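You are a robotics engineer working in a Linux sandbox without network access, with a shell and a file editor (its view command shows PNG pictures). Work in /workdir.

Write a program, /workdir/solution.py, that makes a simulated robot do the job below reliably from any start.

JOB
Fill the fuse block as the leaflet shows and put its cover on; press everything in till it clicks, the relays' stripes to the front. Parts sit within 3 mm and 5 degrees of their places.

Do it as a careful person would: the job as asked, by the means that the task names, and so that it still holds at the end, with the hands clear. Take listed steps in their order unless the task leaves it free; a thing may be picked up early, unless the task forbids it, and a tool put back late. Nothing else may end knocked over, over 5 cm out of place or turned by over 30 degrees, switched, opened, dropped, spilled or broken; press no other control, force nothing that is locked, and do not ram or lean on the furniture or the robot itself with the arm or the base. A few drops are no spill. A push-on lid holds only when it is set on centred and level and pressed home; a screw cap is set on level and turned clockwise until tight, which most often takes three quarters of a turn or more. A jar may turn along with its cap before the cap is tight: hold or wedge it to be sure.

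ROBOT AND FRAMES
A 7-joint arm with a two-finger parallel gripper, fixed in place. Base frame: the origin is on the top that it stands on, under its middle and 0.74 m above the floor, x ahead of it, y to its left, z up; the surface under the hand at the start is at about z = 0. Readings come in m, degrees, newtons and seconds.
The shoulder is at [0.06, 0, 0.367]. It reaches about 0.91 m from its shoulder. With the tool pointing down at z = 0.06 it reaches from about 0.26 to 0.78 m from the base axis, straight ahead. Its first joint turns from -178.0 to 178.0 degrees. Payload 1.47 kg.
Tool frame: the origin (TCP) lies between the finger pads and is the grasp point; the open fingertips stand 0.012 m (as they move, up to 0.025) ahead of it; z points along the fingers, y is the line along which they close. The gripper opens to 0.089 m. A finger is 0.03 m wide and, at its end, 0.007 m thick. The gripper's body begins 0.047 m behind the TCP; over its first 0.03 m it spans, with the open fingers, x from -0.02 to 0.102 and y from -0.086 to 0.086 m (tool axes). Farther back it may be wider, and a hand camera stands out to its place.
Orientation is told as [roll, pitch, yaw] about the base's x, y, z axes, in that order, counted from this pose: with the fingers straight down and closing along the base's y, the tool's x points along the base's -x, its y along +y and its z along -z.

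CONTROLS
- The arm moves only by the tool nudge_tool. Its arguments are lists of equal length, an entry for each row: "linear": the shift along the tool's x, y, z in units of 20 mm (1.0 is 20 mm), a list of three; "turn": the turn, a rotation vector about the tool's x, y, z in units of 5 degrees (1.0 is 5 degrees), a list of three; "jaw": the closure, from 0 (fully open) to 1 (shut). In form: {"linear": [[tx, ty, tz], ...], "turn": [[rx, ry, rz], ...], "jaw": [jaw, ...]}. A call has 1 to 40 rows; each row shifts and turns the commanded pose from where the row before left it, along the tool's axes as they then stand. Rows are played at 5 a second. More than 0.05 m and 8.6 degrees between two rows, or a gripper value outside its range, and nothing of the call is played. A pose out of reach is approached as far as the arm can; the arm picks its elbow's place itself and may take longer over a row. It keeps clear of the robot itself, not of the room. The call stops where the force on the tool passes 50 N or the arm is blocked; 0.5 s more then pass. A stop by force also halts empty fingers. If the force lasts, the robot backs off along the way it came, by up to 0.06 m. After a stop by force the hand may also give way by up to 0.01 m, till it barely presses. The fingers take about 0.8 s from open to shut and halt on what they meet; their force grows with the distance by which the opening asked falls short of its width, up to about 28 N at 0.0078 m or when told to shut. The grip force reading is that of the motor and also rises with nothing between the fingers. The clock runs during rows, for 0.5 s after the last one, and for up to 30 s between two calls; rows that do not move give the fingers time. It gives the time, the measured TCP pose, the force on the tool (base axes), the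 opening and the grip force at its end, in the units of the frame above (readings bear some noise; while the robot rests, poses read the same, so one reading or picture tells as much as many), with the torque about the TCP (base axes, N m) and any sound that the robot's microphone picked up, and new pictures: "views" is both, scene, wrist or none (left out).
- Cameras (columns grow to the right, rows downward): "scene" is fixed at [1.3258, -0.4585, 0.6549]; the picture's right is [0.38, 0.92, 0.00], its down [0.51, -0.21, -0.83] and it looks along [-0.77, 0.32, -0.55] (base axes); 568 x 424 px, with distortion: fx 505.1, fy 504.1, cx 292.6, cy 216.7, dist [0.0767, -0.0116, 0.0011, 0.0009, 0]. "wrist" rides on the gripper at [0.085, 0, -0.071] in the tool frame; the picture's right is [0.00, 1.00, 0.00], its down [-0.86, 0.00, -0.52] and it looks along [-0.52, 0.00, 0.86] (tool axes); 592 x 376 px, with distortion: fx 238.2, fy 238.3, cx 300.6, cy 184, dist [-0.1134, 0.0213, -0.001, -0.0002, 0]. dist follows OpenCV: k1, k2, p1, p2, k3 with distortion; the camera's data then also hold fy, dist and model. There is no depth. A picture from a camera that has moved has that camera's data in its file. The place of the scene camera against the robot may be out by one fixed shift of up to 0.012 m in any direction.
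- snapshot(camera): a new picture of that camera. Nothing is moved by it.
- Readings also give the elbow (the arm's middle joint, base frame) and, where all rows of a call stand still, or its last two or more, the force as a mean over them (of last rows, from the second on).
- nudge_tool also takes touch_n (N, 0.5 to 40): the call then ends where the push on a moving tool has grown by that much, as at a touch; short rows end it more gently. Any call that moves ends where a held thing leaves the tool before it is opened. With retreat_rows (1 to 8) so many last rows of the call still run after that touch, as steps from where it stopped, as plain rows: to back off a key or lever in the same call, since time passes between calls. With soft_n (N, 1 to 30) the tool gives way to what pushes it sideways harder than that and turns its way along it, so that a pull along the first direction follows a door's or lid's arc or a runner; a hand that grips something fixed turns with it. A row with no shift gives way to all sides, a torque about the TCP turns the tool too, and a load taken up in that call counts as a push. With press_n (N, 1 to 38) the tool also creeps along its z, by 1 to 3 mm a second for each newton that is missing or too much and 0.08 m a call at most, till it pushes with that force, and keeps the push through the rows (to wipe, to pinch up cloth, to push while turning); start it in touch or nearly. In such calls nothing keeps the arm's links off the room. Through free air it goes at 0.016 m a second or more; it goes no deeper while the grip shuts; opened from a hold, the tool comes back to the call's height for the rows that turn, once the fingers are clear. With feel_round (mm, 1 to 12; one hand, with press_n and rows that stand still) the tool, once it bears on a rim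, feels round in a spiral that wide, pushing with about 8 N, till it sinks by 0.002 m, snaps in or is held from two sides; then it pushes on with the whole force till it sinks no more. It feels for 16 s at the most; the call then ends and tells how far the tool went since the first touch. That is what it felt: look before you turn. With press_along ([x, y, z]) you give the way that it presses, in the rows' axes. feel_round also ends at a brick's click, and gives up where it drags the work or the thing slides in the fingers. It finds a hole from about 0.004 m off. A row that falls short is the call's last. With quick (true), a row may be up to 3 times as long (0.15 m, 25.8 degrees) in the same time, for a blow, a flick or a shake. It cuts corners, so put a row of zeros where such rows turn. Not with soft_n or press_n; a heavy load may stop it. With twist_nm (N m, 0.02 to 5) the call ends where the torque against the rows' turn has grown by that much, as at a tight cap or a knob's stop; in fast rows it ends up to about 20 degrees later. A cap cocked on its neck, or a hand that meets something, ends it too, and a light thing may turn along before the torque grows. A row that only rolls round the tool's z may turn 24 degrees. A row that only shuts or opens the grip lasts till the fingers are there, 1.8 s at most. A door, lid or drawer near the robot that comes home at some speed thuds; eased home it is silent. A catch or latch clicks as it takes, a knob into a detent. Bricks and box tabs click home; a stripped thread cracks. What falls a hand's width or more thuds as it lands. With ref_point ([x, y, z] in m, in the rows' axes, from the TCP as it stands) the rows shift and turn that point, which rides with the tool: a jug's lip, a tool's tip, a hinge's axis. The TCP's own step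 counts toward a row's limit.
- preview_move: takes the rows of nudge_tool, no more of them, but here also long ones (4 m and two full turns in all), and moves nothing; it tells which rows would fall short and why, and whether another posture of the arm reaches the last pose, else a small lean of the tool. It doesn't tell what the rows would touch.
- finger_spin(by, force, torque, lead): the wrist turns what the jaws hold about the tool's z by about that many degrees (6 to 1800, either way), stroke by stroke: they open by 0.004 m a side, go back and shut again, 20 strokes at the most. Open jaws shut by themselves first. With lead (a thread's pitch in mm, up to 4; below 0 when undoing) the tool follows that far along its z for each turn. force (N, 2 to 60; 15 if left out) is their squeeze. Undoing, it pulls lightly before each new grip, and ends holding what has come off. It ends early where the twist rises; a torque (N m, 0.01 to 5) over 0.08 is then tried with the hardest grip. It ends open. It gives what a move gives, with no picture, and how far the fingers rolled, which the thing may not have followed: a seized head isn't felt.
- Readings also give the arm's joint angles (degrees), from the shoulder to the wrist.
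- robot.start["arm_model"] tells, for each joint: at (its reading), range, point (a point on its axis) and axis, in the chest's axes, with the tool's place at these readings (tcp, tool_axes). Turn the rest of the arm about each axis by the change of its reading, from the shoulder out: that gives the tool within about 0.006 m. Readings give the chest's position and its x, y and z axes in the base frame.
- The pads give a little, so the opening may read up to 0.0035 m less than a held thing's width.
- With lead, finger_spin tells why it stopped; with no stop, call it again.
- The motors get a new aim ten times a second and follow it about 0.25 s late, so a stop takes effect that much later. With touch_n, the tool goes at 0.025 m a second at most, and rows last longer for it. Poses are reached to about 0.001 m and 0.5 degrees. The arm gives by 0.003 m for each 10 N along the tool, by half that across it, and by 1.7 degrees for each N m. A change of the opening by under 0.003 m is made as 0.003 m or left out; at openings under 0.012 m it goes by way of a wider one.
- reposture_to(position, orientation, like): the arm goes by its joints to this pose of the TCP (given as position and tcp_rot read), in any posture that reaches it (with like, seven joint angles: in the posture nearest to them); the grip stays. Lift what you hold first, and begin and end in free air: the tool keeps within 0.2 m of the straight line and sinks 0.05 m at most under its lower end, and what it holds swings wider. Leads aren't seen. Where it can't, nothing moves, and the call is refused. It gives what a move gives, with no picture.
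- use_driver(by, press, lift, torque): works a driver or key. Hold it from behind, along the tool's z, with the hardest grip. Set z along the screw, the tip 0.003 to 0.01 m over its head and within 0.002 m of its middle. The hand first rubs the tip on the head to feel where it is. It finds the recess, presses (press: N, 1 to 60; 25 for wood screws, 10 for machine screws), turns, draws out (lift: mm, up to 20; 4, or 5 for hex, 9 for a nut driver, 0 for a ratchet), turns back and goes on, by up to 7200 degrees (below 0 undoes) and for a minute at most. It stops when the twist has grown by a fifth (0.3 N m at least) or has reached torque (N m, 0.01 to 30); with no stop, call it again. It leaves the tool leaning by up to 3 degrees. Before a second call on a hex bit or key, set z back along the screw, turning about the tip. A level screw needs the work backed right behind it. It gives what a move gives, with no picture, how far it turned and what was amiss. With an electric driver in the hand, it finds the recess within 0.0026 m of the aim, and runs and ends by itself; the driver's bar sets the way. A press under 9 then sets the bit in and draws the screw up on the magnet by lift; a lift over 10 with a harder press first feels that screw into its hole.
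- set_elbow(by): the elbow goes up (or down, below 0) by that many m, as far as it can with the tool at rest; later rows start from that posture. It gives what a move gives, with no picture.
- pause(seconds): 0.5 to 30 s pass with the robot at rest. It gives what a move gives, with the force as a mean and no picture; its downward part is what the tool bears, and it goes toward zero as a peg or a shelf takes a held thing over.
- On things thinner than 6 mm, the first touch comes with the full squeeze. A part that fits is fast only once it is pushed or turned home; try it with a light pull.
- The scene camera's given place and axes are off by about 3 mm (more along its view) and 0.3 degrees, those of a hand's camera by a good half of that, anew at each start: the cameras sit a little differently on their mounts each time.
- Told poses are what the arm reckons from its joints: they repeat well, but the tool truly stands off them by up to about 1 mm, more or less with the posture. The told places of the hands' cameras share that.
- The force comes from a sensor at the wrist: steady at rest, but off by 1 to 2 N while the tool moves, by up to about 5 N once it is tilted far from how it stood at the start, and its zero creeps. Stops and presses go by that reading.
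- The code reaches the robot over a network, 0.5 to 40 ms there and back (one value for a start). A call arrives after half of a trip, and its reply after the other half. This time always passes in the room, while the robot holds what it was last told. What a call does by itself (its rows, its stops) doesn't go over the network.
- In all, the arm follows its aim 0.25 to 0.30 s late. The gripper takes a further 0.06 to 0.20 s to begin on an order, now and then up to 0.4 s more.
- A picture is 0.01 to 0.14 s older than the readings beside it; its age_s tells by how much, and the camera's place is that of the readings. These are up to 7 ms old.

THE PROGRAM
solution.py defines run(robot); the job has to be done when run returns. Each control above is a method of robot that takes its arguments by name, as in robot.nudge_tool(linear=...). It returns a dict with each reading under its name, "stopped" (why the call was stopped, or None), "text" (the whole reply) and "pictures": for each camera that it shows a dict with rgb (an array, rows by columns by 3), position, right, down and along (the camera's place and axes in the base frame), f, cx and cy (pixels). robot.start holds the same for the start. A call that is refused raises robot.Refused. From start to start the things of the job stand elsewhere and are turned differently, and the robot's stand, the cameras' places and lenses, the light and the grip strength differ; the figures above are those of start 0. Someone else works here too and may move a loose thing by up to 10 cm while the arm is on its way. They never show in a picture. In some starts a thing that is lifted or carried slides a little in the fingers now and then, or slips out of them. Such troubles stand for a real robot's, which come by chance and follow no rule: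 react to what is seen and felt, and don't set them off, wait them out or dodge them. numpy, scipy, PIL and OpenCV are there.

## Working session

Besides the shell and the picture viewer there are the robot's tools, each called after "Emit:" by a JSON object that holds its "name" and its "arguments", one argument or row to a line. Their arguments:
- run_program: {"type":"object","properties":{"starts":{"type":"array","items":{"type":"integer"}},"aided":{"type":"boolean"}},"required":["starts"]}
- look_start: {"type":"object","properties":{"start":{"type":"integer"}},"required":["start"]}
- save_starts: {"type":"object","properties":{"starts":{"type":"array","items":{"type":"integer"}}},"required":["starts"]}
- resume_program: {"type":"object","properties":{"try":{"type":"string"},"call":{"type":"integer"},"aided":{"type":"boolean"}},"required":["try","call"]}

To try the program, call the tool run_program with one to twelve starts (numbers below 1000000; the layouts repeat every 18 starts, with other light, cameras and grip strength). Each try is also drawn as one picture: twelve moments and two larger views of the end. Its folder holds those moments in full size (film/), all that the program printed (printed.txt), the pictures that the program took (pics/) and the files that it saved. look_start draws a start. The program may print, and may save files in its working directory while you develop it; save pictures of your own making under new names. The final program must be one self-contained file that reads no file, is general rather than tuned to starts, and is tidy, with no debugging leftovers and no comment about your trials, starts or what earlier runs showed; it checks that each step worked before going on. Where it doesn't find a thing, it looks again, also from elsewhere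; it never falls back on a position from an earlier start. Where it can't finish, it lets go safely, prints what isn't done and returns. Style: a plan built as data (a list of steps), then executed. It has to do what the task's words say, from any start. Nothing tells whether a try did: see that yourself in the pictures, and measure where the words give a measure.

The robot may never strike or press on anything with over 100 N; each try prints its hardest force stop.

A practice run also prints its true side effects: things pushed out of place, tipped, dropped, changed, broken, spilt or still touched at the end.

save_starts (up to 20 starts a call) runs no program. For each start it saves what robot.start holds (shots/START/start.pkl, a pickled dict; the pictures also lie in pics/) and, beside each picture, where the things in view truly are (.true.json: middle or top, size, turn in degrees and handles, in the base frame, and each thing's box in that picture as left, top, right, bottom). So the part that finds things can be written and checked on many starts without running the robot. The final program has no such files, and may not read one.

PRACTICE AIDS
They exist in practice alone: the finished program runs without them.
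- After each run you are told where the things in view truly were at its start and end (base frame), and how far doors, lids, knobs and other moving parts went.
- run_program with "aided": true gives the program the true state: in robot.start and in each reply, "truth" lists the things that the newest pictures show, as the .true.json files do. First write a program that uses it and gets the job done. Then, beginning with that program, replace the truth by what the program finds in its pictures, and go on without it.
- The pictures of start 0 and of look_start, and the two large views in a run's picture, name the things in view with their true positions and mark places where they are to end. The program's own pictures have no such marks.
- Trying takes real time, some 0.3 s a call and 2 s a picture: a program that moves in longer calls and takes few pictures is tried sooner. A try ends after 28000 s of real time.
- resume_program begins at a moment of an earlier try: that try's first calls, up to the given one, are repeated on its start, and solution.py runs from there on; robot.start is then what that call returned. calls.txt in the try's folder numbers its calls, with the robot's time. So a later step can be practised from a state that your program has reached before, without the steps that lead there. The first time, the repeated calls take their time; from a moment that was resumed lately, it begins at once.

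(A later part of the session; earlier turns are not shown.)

```bash
cd /workdir; cat src/1_geometry.py src/2_models.py
```

```text
"""Fills a fuse block as its leaflet shows and puts the cover on.

Lengths are in millimetres and angles in degrees. A pose is a 4 x 4 matrix in the base frame.
The bench frame has its origin under the block's middle, x to the right and y to the back.
"""
import itertools
from dataclasses import dataclass, field

import cv2
import numpy as np
from scipy.optimize import least_squares
from scipy.spatial.transform import Rotation


class Trouble(Exception):
    """A step did not work out, and may be tried again."""


class Lost(Exception):
    """A step cannot be done."""


# ---------------------------------------------------------------- geometry

X, Y, Z = np.eye(3)
CORNERS = np.array(list(itertools.product((-1, 1), repeat=3)), float)
FINGERS_DOWN = np.diag([-1.0, 1.0, -1.0])


def rot(axis, angle):
    """Rotation matrices about axis 0, 1 or 2, for one angle or an array of them."""
    angle = np.radians(angle)
    i, j = (axis + 1) % 3, (axis + 2) % 3
    matrix = np.zeros(np.shape(angle) + (3, 3))
    matrix[..., axis, axis] = 1
    matrix[..., i, i] = matrix[..., j, j] = np.cos(angle)
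    matrix[..., j, i] = np.sin(angle)
    matrix[..., i, j] = -np.sin(angle)
    return matrix


def frame(place=(0, 0, 0), axes=np.eye(3)):
    pose = np.eye(4)
    pose[:3, :3], pose[:3, 3] = axes, place
    return pose


def level(x, y, z=0.0, yaw=0.0):
    return frame((x, y, z), rot(2, yaw))


def nudged(pose, change):
    """The pose shifted and turned along its own axes by six numbers."""
    return pose @ frame(change[:3], Rotation.from_rotvec(np.radians(change[3:])).as_matrix())


def moved(pose, shift):
    return frame(pose[:3, 3] + shift, pose[:3, :3])


def inverse(pose):
    return frame(-pose[:3, 3] @ pose[:3, :3], pose[:3, :3].T)


def apply(pose, points):
    return np.asarray(points, float) @ pose[:3, :3].T + pose[:3, 3]


def apart(a, b):
    return float(np.linalg.norm(a[:3, 3] - b[:3, 3]))


def turn_between(a, b):
    return np.degrees(Rotation.from_matrix(a[:3, :3].T @ b[:3, :3]).as_rotvec())


def heading_of(vector):
    return float(np.degrees(np.arctan2(vector[1], vector[0])))


def tool_axes(heading, lean=0.0):
    """Fingers down with the camera looking along the heading; lean tips the fingers that way."""
    return rot(2, heading) @ rot(1, -lean) @ FINGERS_DOWN


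def grid(*values):
    return np.array(list(itertools.product(*values)), float)


@dataclass(eq=False)
class Box:
    pose: np.ndarray
    half: tuple
    rounding: float = 0.0

    def at(self, pose):
        return Box(pose @ self.pose, self.half, self.rounding)

    def corners(self, extra=0.0):
        return apply(self.pose, CORNERS * (np.array(self.half) + self.rounding + extra))

    def shell(self, spacing):
        """Points spread over the box's faces."""
        points = grid(*(np.linspace(-1, 1, 2 + int(2 * h / spacing)) for h in self.half))
        return apply(self.pose, points[np.abs(points).max(1) > 0.999] * self.half)


def slab(x, y, z, rounding=0.0):
    """A box from its ranges along the three axes."""
    ranges = np.array([x, y, z], float)
    return Box(frame(ranges.mean(1)), tuple(np.ptp(ranges, axis=1) / 2), rounding)


def post(x, y, top, radius):
    return Box(frame((x, y, 0)), (0, 0, top), radius)


def balls_of(points, radius=0.0):
    return np.column_stack([points, np.full(len(points), radius)])


def carry(pose, balls):
    return np.column_stack([apply(pose, balls[:, :3]), balls[:, 3]])


class Obstacles:
    """Boxes that tell how far a set of balls (x, y, z, radius) stays clear of them."""

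    def __init__(self, boxes):
        self.axes = np.array([box.pose[:3, :3] for box in boxes])
        self.middles = np.array([box.pose[:3, 3] for box in boxes])
        self.halves = np.array([box.half for box in boxes])
        self.roundings = np.array([box.rounding for box in boxes])
        corners = np.array([box.corners() for box in boxes])
        self.low, self.high = corners.min(1), corners.max(1)

    def gaps(self, balls, horizon=30.0):
        points, radii = balls[:, :3], balls[:, 3:]
        near = ((self.high > (points - radii).min(0) - horizon)
                & (self.low < (points + radii).max(0) + horizon)).all(1)
        if not near.any():
            return np.full(len(balls), horizon)
        beyond = np.abs((points - self.middles[near, None]) @ self.axes[near]) - self.halves[near, None]
        distance = np.linalg.norm(np.maximum(beyond, 0), axis=2) + np.minimum(beyond.max(2), 0)
        return np.minimum((distance - self.roundings[near, None]).min(0) - radii[:, 0], horizon)

    def gap(self, balls, horizon=30.0):
        return self.gaps(balls, horizon).min()


# ---------------------------------------------------------------- the things of the job

@dataclass(eq=False)
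class Kind:
    """A part in its own frame: the origin is in the piece that is gripped, and z points up when it is seated.

    entry: how far it stands over its seat when it rests beside its slots; bite: how far it has to sink from there
    to stand by itself; play: how far off it still goes in; turns: the ways round in which it may be seated.
    """
    name: str
    body: Box
    below: Box
    seat_z: float
    entry: float
    bite: float
    play: tuple
    turns: tuple

    @property
    def half(self):
        return np.array(self.body.half)

    def boxes(self, pose):
        return [self.body.at(pose), self.below.at(pose)]

    def resting_z(self, axes):
        return -min(box.corners()[:, 2].min() for box in self.boxes(frame(axes=axes)))


FUSE = Kind('fuse', slab((-14.6, 14.6), (-4.45, 4.45), (-10.8, 10.8)),
            slab((-12.3, 12.3), (-0.5, 0.5), (-23.5, -10.8)), 38.8, 12.7, 4.3, (1.4, 1.0), (0, 180))
RELAY = Kind('relay', slab((-14, 14), (-14, 14), (-12.5, 12.5)),
             slab((-9, 9), (-11, 9), (-23.5, -12.5)), 40.5, 11.0, 3.5, (1.0, 1.0), (0,))
COVER = Kind('cover', slab((-7, 7), (-21, 21), (-9.5, 9.5)),
             slab((-88, 88), (-62, 62), (-50.5, -9.5)), 70.7, 8.0, 2.0, (1.5, 1.5), (0, 180))
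KIND_OF = {'red': FUSE, 'orange': FUSE, 'yellow': FUSE, 'green': FUSE, 'blue': FUSE,
           'purple': RELAY, 'grey': RELAY, 'black': RELAY, 'clear': COVER}
LYING, INVERTED = rot(0, 90), rot(0, 180)


@dataclass(frozen=True)
class Socket:
    name: str
    kind: Kind
    x: float
    y: float


RELAY_SOCKETS = [Socket(f'R{i + 1}', RELAY, 54 * (i - 1), 36) for i in range(3)]
FUSE_SOCKETS = [Socket(f'F{i + 1}', FUSE, 40 * (i % 4 - 1.5), -6 - 36 * (i // 4)) for i in range(8)]
SOCKETS = RELAY_SOCKETS + FUSE_SOCKETS
COVER_SEAT = Socket('block', COVER, 0, 0)

HOLDER_Z, DECK_Z, COLLAR_Z = 18.0, 28.0, 32.0
BLOCK = [slab((-91, 91), (-65.5, 65.5), (0, 18)), slab((-84, 84), (-58, 58), (0, DECK_Z))]
TABS = slab((-110, 110), (-10, 10), (0, 7))
COLLARS = ([slab((-78, 78), (y - 7.6, y + 7.6), (0, COLLAR_Z)) for y in (-6, -42)]
           + [slab((-71.5, 71.5), (18.7, 53.3), (0, COLLAR_Z))])
FUSE_HOLDER = slab((-262, -158), (-58, 118), (0, HOLDER_Z))
RELAY_HOLDER = slab((151, 199), (-65, 125), (0, HOLDER_Z))
HOLDER_SLOTS = [(x, y) for y in (-66, -22, 22, 66) for x in (26, -26)]
RELAY_RACK = [(175, -32), (175, 30), (175, 92)]
FIXTURES = BLOCK + COLLARS + [TABS, FUSE_HOLDER, RELAY_HOLDER]
WALL = slab((-1500, 1500), (415, 600), (0, 1500))
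WORK_TOP = slab((-560, 640), (-385, 380), (-1, 0))

SHEET_PLANE = frame(axes=rot(0, 60))
SHEET = slab((-210, 210), (6, 306), (-2, 0))
SHEET_PROP = slab((-210, 210), (45, 197), (0, 70))
LEAFLET_ROOM = slab((-260, 360), (140, 420), (0, 270))

TABLE = slab((-2000, 2000), (-2000, 2000), (-200, 0))
STAND = [slab((-135, 137), (-128, 215), (74, 100), 10), post(0, 0, 10, 90),
         post(60, 0, 300, 66), post(-105, 175, 1200, 28)]


@dataclass(eq=False)
class Part:
    """A loose part. range is the distance from which its pose was measured."""
    colour: str
    pose: np.ndarray
    range: float = np.inf
    sightings: int = 1
    leaning: bool = False
    seated: bool = False

    @property
    def kind(self):
        return KIND_OF[self.colour]

    @property
    def name(self):
        return f'{self.colour} {self.kind.name}'

    @property
    def place(self):
        return self.pose[:3, 3]

    def boxes(self):
        return self.kind.boxes(self.pose)

    def shell(self):
        return balls_of(np.vstack([box.shell(9) for box in self.boxes()]))


def rest_of(pose):
    """How a part rests. The frame of a lying part is always chosen with y up."""
    return 'standing' if pose[2, 2] > 0.7 else 'inverted' if pose[2, 2] < -0.7 else 'lying'


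@dataclass
class World:
    """What is known about the table. barred are postures, and blocked are places, that proved to be of no use."""
    bench: np.ndarray = None
    holder: np.ndarray = None
    leaflet: np.ndarray = None
    white: np.ndarray = None
    parts: list = field(default_factory=list)
    barred: list = field(default_factory=list)
    blocked: list = field(default_factory=list)

    def fixtures(self):
        return [] if self.bench is None else [box.at(self.bench) for box in FIXTURES]

    def furniture(self):
        if self.bench is None:
            return STAND + [slab((-2000, 2000), (-2000, 2000), (0, 270))]
        if self.leaflet is None:
            return STAND + [WALL.at(self.bench), LEAFLET_ROOM.at(self.bench)]
        sheet = Box(self.leaflet @ SHEET_PLANE @ SHEET.pose, SHEET.half, 4.0)
        return STAND + [WALL.at(self.bench), sheet, SHEET_PROP.at(self.leaflet)]

    def boxes(self, without=None):
        loose = [box for part in self.parts if part is not without for box in part.boxes()]
        return self.furniture() + self.fixtures() + loose

    def seats(self, socket):
        return [self.bench @ level(socket.x, socket.y, socket.kind.seat_z, turn) for turn in socket.kind.turns]


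# ---------------------------------------------------------------- the robot's shape and joints

FULL_OPENING = 89.0
SHOULDER = np.array([60.0, 0.0, 367.0])
LINKS = np.array([[0, 0, 0], [0, 0, 0], [52.5, 0, 293], [-77.5, 0, 342.5], [0, 0, 0], [-76, 0, 97], [0, 0, 150]])
JOINT_LOW = np.array([-172, -112, -170, 33, -168, -88, -163.0])
JOINT_HIGH = np.array([125, 114, 170, 174, 168, 168, 163.0])
FLIP = np.array([-1.0, -1.0, 1.0])
PALM = np.array([[0, 22, -95, 42], [0, -22, -95, 42], [0, 0, -135, 48], [0, 24, -68, 26], [0, -24, -68, 26],
                 [-35, 15, -107, 30], [-35, -15, -107, 30], [90.7, 0, -80, 23], [62, 0, -105, 20]], float)


def tip_z(opening):
    """How far the fingertips stand ahead of the TCP."""
    return np.sqrt(55.0 ** 2 - (opening / 2 - 9) ** 2) - 29.5


def hand_balls(opening):
    finger = np.vstack([balls_of(grid(np.linspace(-15, 15, 7), (0, 7), (0, -5, -10))),
                        balls_of(grid(np.linspace(-15, 15, 5), (0, 13), (-15, -24, -33))),
                        balls_of(grid((-8, 8), (11,), (-46,)), 14), balls_of(grid((-8, 8), (25,), (-61,)), 17)])
    finger += (0, opening / 2, tip_z(opening), 0)
    return np.vstack([finger, finger * (1, -1, 1, 1), PALM])


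def forward(joints):
    """Axes and origins of the seven links, and the tool's pose."""
    axes, place, links = np.eye(3), SHOULDER, []
    for i, angle in enumerate(joints):
        axes = axes @ rot(2 - i % 2, angle)
        links.append((axes, place))
        place = place + axes @ LINKS[i]
    return links, frame(place, axes * FLIP)


def arm_balls(links):
    """Balls round the upper arm and forearm, and balls round the wrist."""
    (upper, shoulder), (fore, elbow), (wrist_axes, wrist) = links[2], links[3], links[5]
    limb = [shoulder + upper @ p for p in ((0, 0, 150), (0, 0, 220), LINKS[2])]
    limb += [elbow + fore @ p for p in ((-60, 0, 70), (-77.5, 0, 150), (-77.5, 0, 230))]
    joint = [wrist, wrist + wrist_axes @ (-76, 0, 10), wrist + wrist_axes @ (-76, 0, 60)]
    return balls_of(limb, 72), np.column_stack([joint, (76, 56, 48)])


def postures(pose):
    """The sets of joint angles that reach a pose with the arm facing it, sampled along the last joint."""
    a, b = LINKS[2], LINKS[3]
    q7 = np.arange(JOINT_LOW[6], JOINT_HIGH[6], 2.0)
    axes6 = (pose[:3, :3] * FLIP) @ rot(2, -q7)
    back = SHOULDER - (pose[:3, 3] - LINKS[6, 2] * pose[:3, 2] - axes6 @ LINKS[5])
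    bend = ((back ** 2).sum(1) - a @ a - b @ b) / (2 * np.linalg.norm(a) * np.linalg.norm(b))
    found = []
    with np.errstate(invalid='ignore'):
        q4 = np.degrees(np.arctan2(a[0], a[2]) - np.arctan2(b[0], b[2]) + np.arccos(bend))
        in4, in6 = -(rot(1, -q4) @ a + b), np.einsum('nji,nj->ni', axes6, back)
        spread = np.arccos(in4[:, 2] / np.hypot(in6[:, 0], in6[:, 2]))
        for wrist_side in (1, -1):
            q6 = np.degrees(wrist_side * spread - np.arctan2(in6[:, 0], in6[:, 2]))
            in5 = np.einsum('nij,nj->ni', rot(1, q6), in6)
            q5 = np.degrees(np.arctan2(0, in4[:, 0]) - np.arctan2(in5[:, 1], in5[:, 0]))
            axes3 = axes6 @ rot(1, -q6) @ rot(2, -q5) @ rot(1, -q4)
            for side in (1, -1):
                q1 = np.degrees(np.arctan2(side * axes3[:, 1, 2], side * axes3[:, 0, 2]))
                q2 = np.degrees(side * np.arccos(axes3[:, 2, 2]))
                q3 = np.degrees(np.arctan2(side * axes3[:, 2, 1], -side * axes3[:, 2, 0]))
                found.append(np.column_stack([q1, q2, q3, q4, q5, q6, q7]))
        joints = (np.vstack(found) + 180) % 360 - 180
        facing = np.cos(np.radians(joints[:, 0] - heading_of(pose[:3, 3] - 150 * pose[:3, 2] - SHOULDER))) > 0
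        return joints[facing & ((joints >= JOINT_LOW) & (joints <= JOINT_HIGH)).all(1)]


def awkwardness(joints):
    """Low for an elbow that is up and joints that are far from their limits."""
    room = np.minimum(joints - JOINT_LOW, JOINT_HIGH - joints)
    return ((joints[..., 2] / 45) ** 2 + 0.25 * (joints[..., 4] / 60) ** 2 + 0.4 * (joints[..., 5] < 0)
            + (np.maximum(0, 1 - room / 12) ** 2).sum(-1))
```

```bash
cd /workdir; cat src/3_planner.py src/4_arm.py
```

```text
# ---------------------------------------------------------------- planning

CARRY_Z = 78.0
EASY_RADIUS = 430.0


@dataclass(eq=False)
class Grasp:
    tool: np.ndarray
    width: float
    cost: float


@dataclass(eq=False)
class Reach:
    """A tool pose, and the pose in free air from which it is approached in a straight line."""
    pose: np.ndarray
    hover: np.ndarray
    joints: np.ndarray
    opening: float
    cost: float


@dataclass(eq=False)
class Transfer:
    grasp: Grasp
    pick: Reach
    put: Reach
    goal: np.ndarray
    cost: float = 0.0
    final: bool = False


def grasps(kind, up, widths, leans, offsets, heights):
    """Grasps of a resting part, as tool poses in its frame, with the best first.

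    widths maps each closing axis to a cost. A positive lean puts the camera low. The fingertips' leading corner
    stands by the offset ahead of the part's middle, and by the height over the underside of its body.
    """
    found = []
    for (axis, axis_cost), sign, (lean, lean_cost), offset, height in itertools.product(
            widths.items(), (1, -1), leans.items(), offsets, heights):
        across = sign * np.eye(3)[axis]
        ahead = np.cross(across, up)
        axes = np.column_stack([ahead, across, up]) @ tool_axes(0, lean)
        span = np.ptp(np.vstack([box.corners() for box in kind.boxes(np.eye(4))[:2 if axis == 2 else 1]])[:, axis])
        middle = (kind.half[axis] - span / 2) * np.eye(3)[axis]
        tip = tip_z(span)
        lead, low = (axes @ (15 * share, 0, tip) for share in (np.clip(lean / 30, -1, 1), np.sign(lean)))
        place = (middle + ahead * (offset * (np.sign(lean) or 1) - lead @ ahead)
                 + up * (height - kind.half @ np.abs(up) - low @ up))
        cost = axis_cost + lean_cost + 0.1 * (offsets.index(offset) + heights.index(height))
        found.append(Grasp(frame(place, axes), span, cost))
    return sorted(found, key=lambda grasp: grasp.cost)


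def either_way(costs):
    return {sign * lean: cost for lean, cost in costs.items() for sign in (1, -1)}


def toward_pins(found):
    return [grasp for grasp in found if grasp.tool[2, 2] < 0]


UPRIGHT_LEANS = either_way({0: 0, 15: 0.6, 30: 1.5})
LIFTING_LEANS = either_way({0: 0, 20: 0.2, 35: 0.4, 50: 0.6})
# Grasps with which a part may be stood up or plugged in, and grasps that only serve to move it.
FIRM_GRASPS = {
    (FUSE, 'lying'): toward_pins(grasps(FUSE, Y, {0: 0}, {-55: 0, -48: 0.5, -62: 0.5}, (-4, -7), (1.2,))),
    (FUSE, 'standing'): grasps(FUSE, Z, {1: 0, 0: 0.5}, UPRIGHT_LEANS, (0,), (10,)),
    (RELAY, 'lying'): toward_pins(grasps(RELAY, Y, {0: 0}, {-50: 0, -58: 0.3, -42: 0.5, 40: 1}, (-3, -7), (4, 9))),
    (RELAY, 'standing'): grasps(RELAY, Z, {0: 0, 1: 0.1}, UPRIGHT_LEANS, (0,), (8,)),
    (RELAY, 'inverted'): grasps(RELAY, -Z, {0: 0, 1: 0}, {-50: 0}, (-3,), (4,)),
    (COVER, 'standing'): grasps(COVER, Z, {0: 0, 1: 0.5}, UPRIGHT_LEANS, (0,), (2.5,)),
}
LOOSE_GRASPS = {
    (FUSE, 'lying'): grasps(FUSE, Y, {0: 0, 2: 0.8}, LIFTING_LEANS, (0, 6, -6, 13, -13), (1.2, 3)),
    (RELAY, 'lying'): grasps(RELAY, Y, {0: 0, 2: 1.5}, LIFTING_LEANS, (0, 7, -7, 14, -14), (6, 14)),
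}


class Planner:
    """Finds postures, grasps and paths that keep clear of everything that is known."""

    def __init__(self, world, part=None, margin=2.0, shunned=()):
        self.world, self.part, self.margin, self.shunned = world, part, margin, shunned
        self.things = Obstacles(world.boxes(without=part))
        self.everything = Obstacles(world.boxes(without=part) + [TABLE])
        self.room = Obstacles([box for box in world.boxes() if box is not STAND[2]] + [TABLE])
        self.overhang, self.column = Obstacles(STAND[:1]), Obstacles(STAND[2:3])
        self.known = {}

    def arm_gap(self, joints):
        links, pose = forward(joints)
        limb, wrist = arm_balls(links)
        palm = carry(pose, PALM)
        own = np.linalg.norm(palm[:, None, :3] - limb[:, :3], axis=2) - palm[:, 3:] - 45
        shoulder = np.linalg.norm(palm[:, :3] - SHOULDER, axis=1) - palm[:, 3] - 95
        return min(self.room.gap(np.vstack([limb, wrist])), self.column.gap(np.vstack([limb[2:], wrist])) + 15,
                   own.min(), shoulder.min(), *(np.abs(joints - barred).max() - 8 for barred in self.world.barred))

    def posture(self, pose, near=None):
        """The best collision-free joints for a pose; with near, only those close to these joints."""
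        joints = postures(pose)
        if near is None:
            costs = awkwardness(joints)
        else:
            joints = joints[np.abs(joints - near).max(1) < 32]
            costs = ((joints - near) ** 2).sum(1)
        for i in np.argsort(costs)[:60:4]:
            if self.arm_gap(joints[i]) > 4:
                return joints[i]
        return None

    def reach(self, pose, opening, held=None, margin=1.5):
        """How to bring the hand to a pose, or None. held: balls of what it carries, in the tool frame."""
        hand = hand_balls(opening)
        placed = carry(pose, hand)
        if (placed[:, 2] - placed[:, 3]).min() < -0.5 or self.things.gap(placed) < margin:
            return None
        load = hand if held is None else np.vstack([hand, held])
        rise = max(40.0, CARRY_Z - apply(pose, load[:, :3])[:, 2].min())
        backward = -pose[:3, 2] if held is None and -pose[2, 2] > 0.5 else None
        for way in (Z * rise, Z * rise / 2, None if backward is None else backward * 70):
            if way is None:
                continue
            hover = moved(pose, way)
            swept = np.vstack([carry(moved(pose, way * share), hand) for share in np.linspace(0.1, 1, 7)])
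            if self.things.gap(swept) < margin or self.things.gap(carry(hover, load)) < 4:
                continue
            joints = self.posture(pose)
            if joints is None or awkwardness(joints) > 3:
                return None
            above = self.posture(hover, near=joints)
            if above is not None:
                return Reach(pose, hover, above, opening, float(awkwardness(joints)))
        return None

    def liftable(self, pose):
        """Whether nothing hangs over the part at a pose."""
        key = pose.tobytes()
            shell = balls_of(np.vstack([box.shell(20) for box in self.part.kind.boxes(pose)]))
            self.known[key] = min(self.overhang.gap(shell + (0, 0, rise, 0)) for rise in range(0, 101, 20)) > 2

    def pick(self, pose, grasp):
        if pose is self.part.pose and grasp in self.shunned or not self.liftable(pose):
            return None
        for spare, cost in ((13, 0), (7, 0.7)):
            found = self.reach(pose @ grasp.tool, grasp.width + spare, margin=self.margin)
            if found:
                found.cost += cost
                return found
        return None

    def load(self, grasp):
        boxes = self.part.kind.boxes(inverse(grasp.tool))
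        return balls_of(np.vstack([box.shell(max(box.half) * 0.7) for box in boxes]))

    def put(self, goal, grasp, spare):
        key = goal.tobytes(), grasp
            self.known[key] = self.reach(goal @ grasp.tool, grasp.width + spare, self.load(grasp), margin=1.0)

    def best_transfer(self, pose, choices, goals, spare):
        """The cheapest way to bring the part from a pose to one of the goals (pose, onward cost) in one grasp."""
        best, least = None, np.inf
        for grasp in choices if goals else ():
            if grasp.cost + min(onward for _, onward in goals) >= least - 0.8:
                break
            key = pose.tobytes(), grasp, 'pick'
                self.known[key] = self.pick(pose, grasp)
            pick = self.known[key]
            for goal, onward in goals if pick else ():
                put = self.put(goal, grasp, spare)
                if put and grasp.cost + pick.cost + put.cost + onward < least:
                    least = grasp.cost + pick.cost + put.cost + onward
                    best = Transfer(grasp, pick, put, goal, least)
        return best

    def open_spots(self):
        """A few free places on the table that the arm reaches with ease."""
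        spots = apply(self.world.bench, grid(range(-400, 401, 20), range(-300, 121, 20), (12,)))
        needed = 125 if self.part.kind is COVER else 45
        room = self.things.gaps(balls_of(spots), needed + 60)
        distance = np.linalg.norm(spots[:, :2] - SHOULDER[:2], axis=1)
        merit = (room - 0.6 * np.maximum(np.abs(distance - EASY_RADIUS) - 50, 0)
                 - 0.08 * np.linalg.norm(spots - self.world.bench[:3, 3], axis=1))
        chosen = []
        for i in np.argsort(-merit):
            if room[i] > needed and all(np.linalg.norm(spots[i] - other) > 90 for other in chosen):
                chosen.append(spots[i])
                if len(chosen) == 3:
                    break
        return chosen

    def stops(self):
        """Groups of poses in which the part can be set down to be gripped anew."""
        kind, spots = self.part.kind, self.open_spots()
        rests = {FUSE: [LYING], RELAY: [np.eye(3), LYING], COVER: [np.eye(3)]}[kind]
        groups = [[frame((*spot[:2], kind.resting_z(rest)), rot(2, yaw) @ rest) for yaw in range(0, 360, 30)]
                  for rest in rests for spot in spots]
        if kind is FUSE:
            groups += [[self.world.holder @ level(x, y, HOLDER_Z + FUSE.half[2], turn) for turn in FUSE.turns]
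                       for x, y in HOLDER_SLOTS]
        return [group for group in groups if all(apart(group[0], pose) > 15 for pose in self.world.blocked[-4:])]

    def route(self, socket):
        """The first transfer of the shortest chain of transfers that ends in the socket, or None."""
        kind, stops, results = self.part.kind, self.stops(), {}
        seats = [(moved(seat, Z * 5), 0.0) for seat in self.world.seats(socket)]

        def search(pose, depth):
            key = pose.tobytes(), depth
            if key not in results:
                results[key] = via_stop(pose, depth) if depth else direct(pose)
            return results[key]

        def direct(pose):
            if kind is RELAY and rest_of(pose) != 'standing':
                return None
            found = self.best_transfer(pose, FIRM_GRASPS.get((kind, rest_of(pose)), []), seats, 4)
            if found:
                found.final = True
            return found

        def via_stop(pose, depth):
            rest, best = rest_of(pose), None
            rolls = (0, 90, 180, 270) if rest == 'inverted' else (0,)
            for rank, group in enumerate(stops):
                if best and (best.cost < 4 or rank >= 3):
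                    break
                goals = [(goal @ level(0, 0, 0, roll), search(goal, depth - 1).cost)
                         for goal in group if search(goal, depth - 1) for roll in rolls]
                choices = rest_of(group[0]) == rest and LOOSE_GRASPS.get((kind, rest))
                found = self.best_transfer(pose, choices or FIRM_GRASPS.get((kind, rest), []), goals, 10)
                if found and (best is None or found.cost < best.cost):
                    best = found
            return best

        if self.can_pick(self.part.pose):
            for depth in range(self.part.leaning, 4):
                found = search(self.part.pose, depth)
                if found:
                    return found
        return None

    def can_pick(self, pose):
        return any(self.pick(pose, grasp) for table in (FIRM_GRASPS, LOOSE_GRASPS)
                   for grasp in table.get((self.part.kind, rest_of(pose)), []))

    def lay_down(self, grasp):
        """How to put the part that is held on the table, or None."""
        for group in self.stops():
            rolls = (0, 90, 180, 270) if self.part.kind is RELAY else self.part.kind.turns
            puts = [(self.put(goal @ level(0, 0, 0, roll), grasp, 10), goal @ level(0, 0, 0, roll))
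                    for goal in group for roll in rolls]
            puts = [entry for entry in puts if entry[0]]
            if puts:
                return Transfer(grasp, None, *min(puts, key=lambda entry: entry[0].cost))
        return None

    def touches(self, point, leans, now):
        """Ways to bring the shut fingertips onto a point from above, with the best first."""
        for lean in leans:
            found = []
            for heading, angle in itertools.product(range(0, 360, 30), {lean, -lean}):
                axes = tool_axes(heading, angle)
                found.append(self.reach(frame(point - axes @ (15 * np.sign(angle), 0, tip_z(0)), axes), 0))
            yield from sorted(filter(None, found), key=lambda reach: reach.cost + np.abs(reach.joints - now).max() / 90)

    def drag(self, now):
        """How to slide the part with the fingertips to where it can be gripped: (reach, shift), or None."""
        part, shell, hand = self.part, self.part.shell(), hand_balls(0)
        walls = Obstacles([box for box in self.world.boxes(without=part) if box.half != TABS.half])
        least = min(walls.gap(shell) - 1, 6)
        ways = []
        for length, heading in itertools.product((60, 100, 140) if part.kind is COVER else (15, 30, 45, 70), range(0, 360, 15)):
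            way = rot(2, heading) @ (length, 0, 0)
            gaps = [walls.gap(shell + (*way * share, 0)) for share in np.linspace(0.1, 1, 10)]
            if min(gaps) >= least and gaps[-1] > 5:
                unhandy = abs(np.linalg.norm((part.place + way - SHOULDER)[:2]) - EASY_RADIUS) * (part.kind is COVER)
                ways.append((gaps[-1] - 0.2 * length - 0.5 * unhandy, way))
        for _, way in sorted(ways, key=lambda entry: -entry[0])[:24]:
            if not self.can_pick(moved(part.pose, way)):
                continue
            point = part.place + Z * (part.kind.half @ np.abs(part.pose[2, :3].round()))
            if part.kind is COVER:
                point = part.place - Z * part.kind.half[2] + 45 * way / np.linalg.norm(way)
            for reach in self.touches(point, (0, 20, 35, 50), now):
                course = [moved(reach.pose, way * share) for share in np.linspace(0, 1, 6)]
                if (self.things.gap(np.vstack([carry(pose, hand) for pose in course + [moved(reach.hover, way)]])) > self.margin
                        and all(self.posture(pose) is not None for pose in course)):
                    return reach, way
        return None

    def path(self, start, goal, load):
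        """Joint waypoints from start to goal for the hand and what it holds (load: balls in the tool frame)."""
        def state(joints):
            pose = forward(joints)[1]
            balls = carry(pose, load)
            gap = min(self.arm_gap(joints) + 8, self.everything.gap(balls))
            return pose, np.array([gap, (balls[:, 2] - balls[:, 3]).min()])

        ends = [state(start), state(goal)]

        def free(a, b):
            count = 2 + int(max(np.abs(b - a).max() / 3, apart(forward(a)[1], forward(b)[1]) / 12))
            for joints in np.random.default_rng(0).permutation(np.linspace(a, b, count)):
                pose, have = state(joints)
                need = np.min([(14, CARRY_Z - 10)] + [had - 3 + 0.25 * apart(pose, end) for end, had in ends], axis=0)
                if (have < need).any():
                    return False
            return True

        def raised(joints, pose):
            higher = (self.posture(moved(pose, Z * rise), near=joints) for rise in (130, 60))
            return next((other for other in higher if other is not None and free(joints, other)), joints)

        if free(start, goal):
            return self.short_swings(start, goal)
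        a, b = raised(start, ends[0][0]), raised(goal, ends[1][0])
        random = np.random.default_rng(0)
        high = [np.array([joints[0], -10, 0, 105, 0, 60, joints[6]]) for joints in (a, b)]
        routes = [[start, a, goal], [start, b, goal], [start, a, b, goal], [start, a, (high[0] + high[1]) / 2, b, goal],
                  [start, a, *high, b, goal]]
        for spread in np.linspace(0.2, 1.5, 150):
            via = a + (b - a) * random.uniform(0.2, 0.8, 7) + spread * random.normal((0, -15, 0, -10, 0, 0, 0), 20)
            routes.append([start, a, np.clip(via, JOINT_LOW, JOINT_HIGH), b, goal])
        for route in routes:
            legs = [(p, q) for p, q in zip(route, route[1:]) if p is not q]
            if all(free(*leg) for leg in sorted(legs, key=lambda leg: leg[0] is start or leg[1] is goal)):
                return [joints for leg in legs for joints in self.short_swings(*leg)]
        return None

    def short_swings(self, a, b):
        """Splits a joint move into pieces in which the tool neither sags nor swings out far."""
        places = np.array([forward(joints)[1][:3, 3] for joints in np.linspace(a, b, 9)])
        line = np.linspace(places[0], places[-1], 9)
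        if np.linalg.norm(places - line, axis=1).max() < 140 and places[:, 2].min() > line[:, 2].min() - 25:
            return [b]
        return self.short_swings(a, (a + b) / 2) + self.short_swings((a + b) / 2, b)

    def viewpoints(self, target, distance, mount, now, headings=range(0, 360, 30), slants=(0, 15, 30, 45)):
        """Joints from which the hand's camera sees a point, with the best first."""
        found, hand = [], hand_balls(FULL_OPENING)
        for heading, slant in itertools.product(headings, slants):
            axes = tool_axes(heading, slant - 23)
            sight = tool_axes(heading, slant)[:, 2]
            pose = frame(target - sight * distance - axes @ mount[:3, 3], axes)
            balls = carry(pose, hand)
            pose = moved(pose, sight / sight[2] * max(0, CARRY_Z - (balls[:, 2] - balls[:, 3]).min()))
            line = balls_of(np.linspace(target - 45 * sight, (pose @ mount)[:3, 3], 12))
            if self.everything.gap(carry(pose, hand)) < 16 or self.things.gap(line) < 10:
                continue
            joints = postures(pose)
            if len(joints):
                costs = awkwardness(joints) + np.abs(joints - now).max(1) / 150 + (slant - slants[0]) / 15
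                found.append((costs.min(), heading, slant, pose))
        for _, _, _, pose in sorted(found, key=lambda entry: entry[:3]):
            joints = self.posture(pose)
            if joints is not None:
                yield joints


# ---------------------------------------------------------------- the robot's controls

def camera_pose(shot):
    left, _, right = np.linalg.svd(np.column_stack([shot['right'], shot['down'], shot['along']]))
    return frame(np.array(shot['position']) * 1000, left @ right)


class Arm:
    """The robot's calls in millimetres and poses. aim is the commanded pose, pose the measured one."""

    def __init__(self, robot):
        self.robot, self.opening, self.clicks = robot, FULL_OPENING, 0
        self.read(robot.start)
        self.aim = self.pose
        self.told_mount = inverse(self.pose) @ camera_pose(robot.start['pictures']['wrist'])
        self.mount = self.told_mount

    def read(self, reply):
        axes = Rotation.from_euler('xyz', reply['tcp_rot'], degrees=True).as_matrix() @ FINGERS_DOWN
        self.pose = frame(np.array(reply['position']) * 1000, axes)
        self.joints = np.array(reply['joint angles'])
        self.force = np.array(reply['ft_force'])
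        self.width = reply['gripper_width'] * 1000
        self.stopped = reply.get('stopped')
        self.clicks += any(word in str(reply.get('heard')) for word in ('snap', 'click'))

    def rows(self, linear, turn, **options):
        jaw = [float(np.clip(1 - self.opening / FULL_OPENING, 0, 1))] * len(linear)
        try:
            self.read(self.robot.nudge_tool(linear=(np.array(linear) / 20).tolist(), turn=(np.array(turn) / 5).tolist(),
                                            jaw=jaw, **options))
        except self.robot.Refused as refusal:
            raise Trouble(f'a move was refused: {refusal}') from refusal

    def move(self, target, step=20.0, touch=None):
        """Goes straight to a pose, with touch (N) only as far as a contact, and tells whether it stopped short."""
        shift, turn = target[:3, 3] - self.aim[:3, 3], turn_between(self.aim, target)
        count = int(max(np.ceil(max(np.linalg.norm(shift) / step, np.linalg.norm(turn) / 6)), 1))
        if count > 39:
            halfway = moved(nudged(self.aim, np.r_[0, 0, 0, turn / 2]), shift / 2)
            return self.move(halfway, step, touch) or self.move(target, step, touch)
        linear = [shift @ nudged(self.aim, np.r_[0, 0, 0, turn * i / count])[:3, :3] / count for i in range(count)]
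        self.rows(linear + [np.zeros(3)], [turn / count] * count + [np.zeros(3)], **({'touch_n': touch} if touch else {}))
        short = bool(self.stopped) or apart(self.pose, target) > 3.5 + np.linalg.norm(self.force) / 2
        self.aim = frame(self.pose[:3, 3], target[:3, :3]) if short else target
        return short

    def shift(self, by, **options):
        return self.move(moved(self.aim, by), **options)

    def wipe(self, by, force):
        """Goes slowly sideways while it presses down with a force."""
        count, axes = int(np.clip(np.linalg.norm(by) / 3, 1, 37)), self.aim[:3, :3]
        linear = [np.zeros(3)] * 2 + [by @ axes / count] * count + [np.zeros(3)]
        self.rows(linear, np.zeros((len(linear), 3)), press_n=force, press_along=(-Z @ axes).tolist())
        self.aim = frame(self.pose[:3, 3], axes)

    def settle(self, target):
        """Takes out what the arm falls short of a pose sideways."""
        error = (target[:3, 3] - self.pose[:3, 3]) * (1, 1, 0)
        if 0.45 < np.linalg.norm(error) < 4:
            self.shift(error)

    def swing(self, joints):
        """Goes by the joints to a posture, and tells whether it got there."""
        target = forward(joints)[1]
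        angles = Rotation.from_matrix(target[:3, :3] @ FINGERS_DOWN).as_euler('xyz', degrees=True)
        try:
            self.read(self.robot.reposture_to(position=(target[:3, 3] / 1000).tolist(), orientation=angles.tolist(),
                                              like=joints.tolist()))
        except self.robot.Refused:
            return False
        arrived = not self.stopped and apart(self.pose, target) < 5
        self.aim = target if arrived else self.pose
        return arrived

    def grip(self, opening):
        """Drives the fingers to an opening; 0 squeezes."""
        if opening != self.opening:
            self.opening = opening
            self.rows(np.zeros((2, 3)), np.zeros((2, 3)))

    def picture(self):
        shot = self.robot.snapshot(camera='wrist')['pictures']['wrist']
        tool = frame(self.pose[:3, 3], camera_pose(shot)[:3, :3] @ self.told_mount[:3, :3].T)
        return Picture(shot, tool @ self.mount, tool, self.width)
```

```bash
cd /workdir; cat src/8_handling.py
```

```text
# ---------------------------------------------------------------- handling

STANDS_AT = 6.7


def likeliest_shift(kind, misses):
    """Where the slots are most likely to be met, as a shift in the part's frame, given where they were missed."""
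    shifts = grid(np.arange(-4, 4.1, 0.4), np.arange(-7.2, 7.3, 0.4))
    belief = sum(share * np.exp(-0.5 * ((shifts / doubt) ** 2).sum(1)) / np.prod(doubt)
                 for share, doubt in ((4, (1.0, 1.1)), (1, (1.5, 3.5))))
    for miss in misses:
        belief[(np.abs(shifts - miss[:2]) < kind.play).all(1)] *= 0.1
    return np.r_[shifts[((np.abs(shifts[:, None] - shifts) < kind.play).all(2) @ belief).argmax()], 0]


def as_gripped(kind, planned, tool, width):
    """The grasp once the fingers have centred the part, or None where their opening does not fit it.

    tool is the tool's pose in the part's frame before they shut. They may have gone past its pins.
    """
    across = planned.tool[:3, 1]
    span = min((planned.width, 2 * kind.half @ np.abs(across)), key=lambda span: abs(span - width))
    if abs(span - width) > 3.5:
        return None
    middle = planned.tool[:3, 3] + Z * (planned.width - span) / 2
    axes = Rotation.align_vectors([across], [tool[:3, 1]])[0].as_matrix() @ tool[:3, :3]
    return Grasp(frame(tool[:3, 3] + across * (across @ (middle - tool[:3, 3])), axes), span, planned.cost)


class Worker(Looker):
    """Picks, turns, plugs and presses the parts."""

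    def __init__(self, robot):
        super().__init__(robot)
        self.near, self.doubted, self.shunned = None, None, []

    def approach(self, reach, short):
        """Goes to a reach's pose, but for the last few millimetres."""
        self.travel(reach.joints)
        if apart(self.arm.aim, reach.hover) > 3:
            self.arm.move(reach.hover)
        way = reach.hover[:3, 3] - reach.pose[:3, 3]
        if self.arm.move(moved(reach.pose, way / np.linalg.norm(way) * short), step=4, touch=6):
            self.arm.move(reach.hover)
            raise Trouble('the hand met something on its way down')

    def held_pose(self):
        return self.arm.pose @ inverse(self.grasp.tool)

    def holding(self):
        return self.arm.width > self.grasp.width - 4

    def check_grip(self):
        if not self.holding():
            raise Trouble(f'the {self.held.name} slipped out of the fingers')

    def pick(self, part, transfer):
        """Takes a part. A last look may call that off, unless the part was found in this place after such a look."""
        reach, pose = transfer.pick, part.pose
        self.shunned.append(transfer.grasp)
        self.arm.grip(reach.opening)
        self.approach(reach, 0)
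        picture = self.arm.picture()
        colour_masks(picture, self.world)
        if part.kind is not COVER and not part.leaning and rest_of(pose) == 'lying':
            pose = refine([picture], part.colour, pose, (0.8, 0.8, 0, 0, 0, 1.5), pins=part.kind is FUSE)[1]
        if apart(pose, part.pose) > 3 or not still_there(picture, part.colour, pose):
            pose = part.pose
            if self.doubted is None or apart(self.doubted, pose) > 4:
                self.doubted, self.shunned = pose, []
                self.arm.move(reach.hover)
                raise Trouble(f'the {part.name} is no longer where it was')
        self.arm.grip(0)
        grasp = as_gripped(part.kind, transfer.grasp, inverse(pose) @ self.arm.pose, self.arm.width)
        if grasp is None:
            self.arm.grip(reach.opening)
            self.arm.move(reach.hover)
            raise Trouble(f'the {part.name} was not gripped')
        self.held, self.grasp = part, grasp
        self.arm.move(reach.hover, step=12)
        self.check_grip()
        self.shunned = []

    def bring_over(self, transfer, goal, height):
        """Carries the part to a goal, lowers it to a height over that, and tells whether it got down so far."""
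        self.travel(transfer.put.joints)
        self.check_grip()
        self.arm.move(moved(transfer.goal @ self.grasp.tool, transfer.put.hover[:3, 3] - transfer.put.pose[:3, 3]))
        touched = self.arm.move(moved(goal, Z * height) @ self.grasp.tool, step=4, touch=5)
        self.check_grip()
        return not touched

    def let_go(self, hover, spare):
        part = self.held
        part.pose, part.range, part.sightings, part.leaning = self.held_pose(), np.inf, 2, False
        self.arm.grip(self.grasp.width + spare)
        self.held, self.near = None, part.place
        self.arm.shift(Z * (hover[2, 3] - self.arm.aim[2, 3]), step=12)

    def set_down(self, transfer):
        part = self.held
        if self.bring_over(transfer, transfer.goal, 15):
            self.arm.shift(-Z * 25, step=1.5, touch=2.5)
        self.let_go(transfer.put.hover, 10)
        part.pose = transfer.goal

    def sink(self, seat, force):
        """Lowers the part toward a seat till it bears that force, and tells how far over the seat it then is."""
        self.arm.shift(-Z * (self.held_pose()[2, 3] - seat[2, 3] + 2), step=1, touch=force)
        self.check_grip()
        return self.held_pose()[2, 3] - seat[2, 3]

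    def goes_in(self, seat):
        """Pushes the part down, and tells whether it is in its slots: there it gives way to a harder push."""
        kind, clicks = self.held.kind, self.arm.clicks
        first = height = self.sink(seat, 4)
        if height > STANDS_AT:
            height = self.sink(seat, 14)
        inside = self.arm.clicks > clicks or height < kind.entry - kind.bite or first - height > 1.6
        if inside and height > STANDS_AT and self.arm.clicks == clicks:
            self.sink(seat, 20)
        return inside

    def plug_in(self, transfer, seat):
        """Feels for the slots round the seat, pushes the part in till it stands by itself, and lets go."""
        part, misses = self.held, []
        above = part.kind.entry + 10
        if not self.bring_over(transfer, seat, above):
            raise Trouble(f'the {part.name} met something on its way down')
        for _ in range(20):
            start = moved(seat @ frame(likeliest_shift(part.kind, misses)), Z * above) @ self.grasp.tool
            self.arm.move(start)
            self.arm.settle(start)
            if self.goes_in(seat):
                self.let_go(transfer.put.hover, 5)
                return
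            misses.append((inverse(seat) @ self.held_pose())[:3, 3])
            above = max(part.kind.entry, misses[-1][2]) + 5
            self.arm.shift(Z * (above - misses[-1][2]))
        raise Trouble(f'the {part.name} did not find its slots')

    def drag(self, part, plan):
        """Slides a part along the table with the shut fingertips."""
        reach, way = plan
        self.arm.grip(0)
        self.approach(reach, 9)
        if self.arm.shift(-Z * 14, step=1.5, touch=3):
            self.arm.wipe(way, 5)
            part.pose, part.range = moved(part.pose, (self.arm.pose[:3, 3] - reach.pose[:3, 3]) * (1, 1, 0)), np.inf
        self.arm.shift(reach.hover[:3, 3] - reach.pose[:3, 3], step=12)
        self.near = part.place

    def press_home(self, part, seat, clicks):
        """Presses on the part with the shut fingertips till it clicks, and tells whether it then feels seated."""
        top = apply(seat, Z * part.kind.half[2])
        reach = next(Planner(self.world, part).touches(top, (0, 15, 30), self.arm.joints), None)
        if reach is None:
            raise Trouble(f'the {part.name} cannot be pressed')
        self.arm.grip(0)
        self.approach(reach, 15)
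        rest, outward = self.arm.force, rot(2, heading_of(top - SHOULDER)) @ X
        pressed = self.arm.shift(-Z * 18, step=2, touch=3)
        for _ in range(40):
            load, height = self.arm.force - rest, self.arm.pose[2, 3] - reach.pose[2, 3]
            if not pressed or load[2] > 46.5 or height < -2 or self.arm.clicks > clicks and height < 1.2:
                break
            step = 2.0 if load[2] < 33 else 0.7
            self.arm.shift(-Z * step - outward * step / 3 + load * (1, 1, 0) / 6)
        self.arm.move(moved(reach.pose, Z * 4))
        touched = self.arm.shift(-Z * 7, step=1, touch=2.5)
        height = self.arm.pose[2, 3] - reach.pose[2, 3]
        self.arm.move(reach.hover, step=12)
        return touched and abs(height) < 2.2 and (self.arm.clicks > clicks or load[2] > 40 and height < 0.8)

    def stands_in(self, part, seat):
        """Whether the part is seen standing in its socket."""
        picture = self.arm.picture()
        for options in ({'slants': (15, 30, 0)}, {'slants': (35, 45)}, None):
            if picture:
                colour_masks(picture, self.world)
                poses = varied(seat, grid((0,), (0,), np.arange(0, 10, 0.5), (0,), (0,), (0,)))
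                pose = poses[evidence([picture], part.colour, poses, pins=False).argmax()]
                if convincing(picture, part.colour, pose):
                    part.pose = pose
                    return True
            picture = options and self.view(seat[:3, 3], 260 if part.kind is COVER else 170, **options)
        return False

    def recover(self):
        """Gets the hand empty and into free air, and looks where a lost part has gone."""
        part = self.held
        low = carry(self.arm.pose, hand_balls(self.arm.width))[:, 2].min()
        self.arm.shift(Z * max(0.0, CARRY_Z + (40 if part else 0) - low), step=12)
        if part and self.holding():
            transfer = Planner(self.world, part).lay_down(self.grasp)
            if transfer is None:
                raise Trouble(f'there is no place to put the {part.name} down')
            self.set_down(transfer)
        elif part:
            self.world.parts.remove(part)
            self.held, self.near = None, self.arm.pose[:3, 3] * (1, 1, 0)
            for target in (self.near, self.on_bench(0, 0, DECK_Z)):
                self.look_at(target, 260)

    def put_aside(self, transfer):
        """Puts the held part where it is to be gripped anew."""
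        self.world.blocked.append(transfer.goal)
        if self.held.kind is FUSE and rest_of(transfer.goal) == 'standing':
            self.plug_in(transfer, transfer.goal)
        else:
            self.set_down(transfer)
        self.world.blocked.pop()

    def seat(self, transfer, clicks):
        """Plugs the held part in and presses it home. clicks: how many were heard before it was picked."""
        part, seat = self.held, moved(transfer.goal, -Z * 5)
        self.plug_in(transfer, seat)
        for _ in range(3):
            if not self.stands_in(part, seat):
                raise Trouble(f'the {part.name} does not stand in its socket')
            if self.press_home(part, seat, clicks):
                part.pose, part.seated = seat, True
                return
        raise Trouble(f'the {part.name} did not click home')

    def advance(self, socket, margin):
        """Makes the next move with the part for a socket, and tells whether that has seated it."""
        part = self.find(self.layout.get(socket, 'clear'), self.near)
        self.near, clicks = part.place, self.arm.clicks
        planner = Planner(self.world, part, margin, self.shunned)
        transfer = planner.route(socket)
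        if transfer is None:
            plan, self.shunned = planner.drag(self.arm.joints), []
            if plan is None:
                raise Trouble(f'the {part.name} cannot be got at')
            self.drag(part, plan)
            return False
        self.pick(part, transfer)
        if transfer.final:
            self.seat(transfer, clicks)
        else:
            self.put_aside(transfer)
        return part.seated

    def fit(self, socket):
        """Finds the part for a socket, turns it as needed, plugs it in and presses it home."""
        self.near, self.shunned = self.world.seats(socket)[0][:3, 3], []
        troubled, troubles = False, 0
        for _ in range(30):
            try:
                if troubled:
                    self.recover()
                troubled = False
                if self.advance(socket, 2.0 + troubles % 3):
                    return
            except Trouble as trouble:
                print(f'Trying again: {trouble}.')
                troubled, troubles = True, troubles + 1
        raise Lost('it took too many tries')

    def withdraw(self):
        """Ends with the hand empty and well over the table."""
        for _ in range(3):
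            try:
                self.recover()
                if self.world.bench is not None:
                    self.view(self.on_bench(0, -120), 380)
                return
            except Trouble as trouble:
                print(f'Trying again: {trouble}.')


def run(robot):
    worker = Worker(robot)
    plan = [('find the block', worker.find_block, ()),
            ('read the leaflet', worker.read_leaflet, ()),
            ('look over the parts', worker.survey, ()),
            *((f'fit the {socket.kind.name} in {socket.name}', worker.fit, (socket,)) for socket in SOCKETS),
            ('put the cover on', worker.fit, (COVER_SEAT,))]
    for done, (_, step, arguments) in enumerate(plan):
        try:
            step(*arguments)
        except (Trouble, Lost) as trouble:
            print(f'Stopped: {trouble}. Not done: {", ".join(name for name, _, _ in plan[done:])}.')
            break
    worker.withdraw()
```

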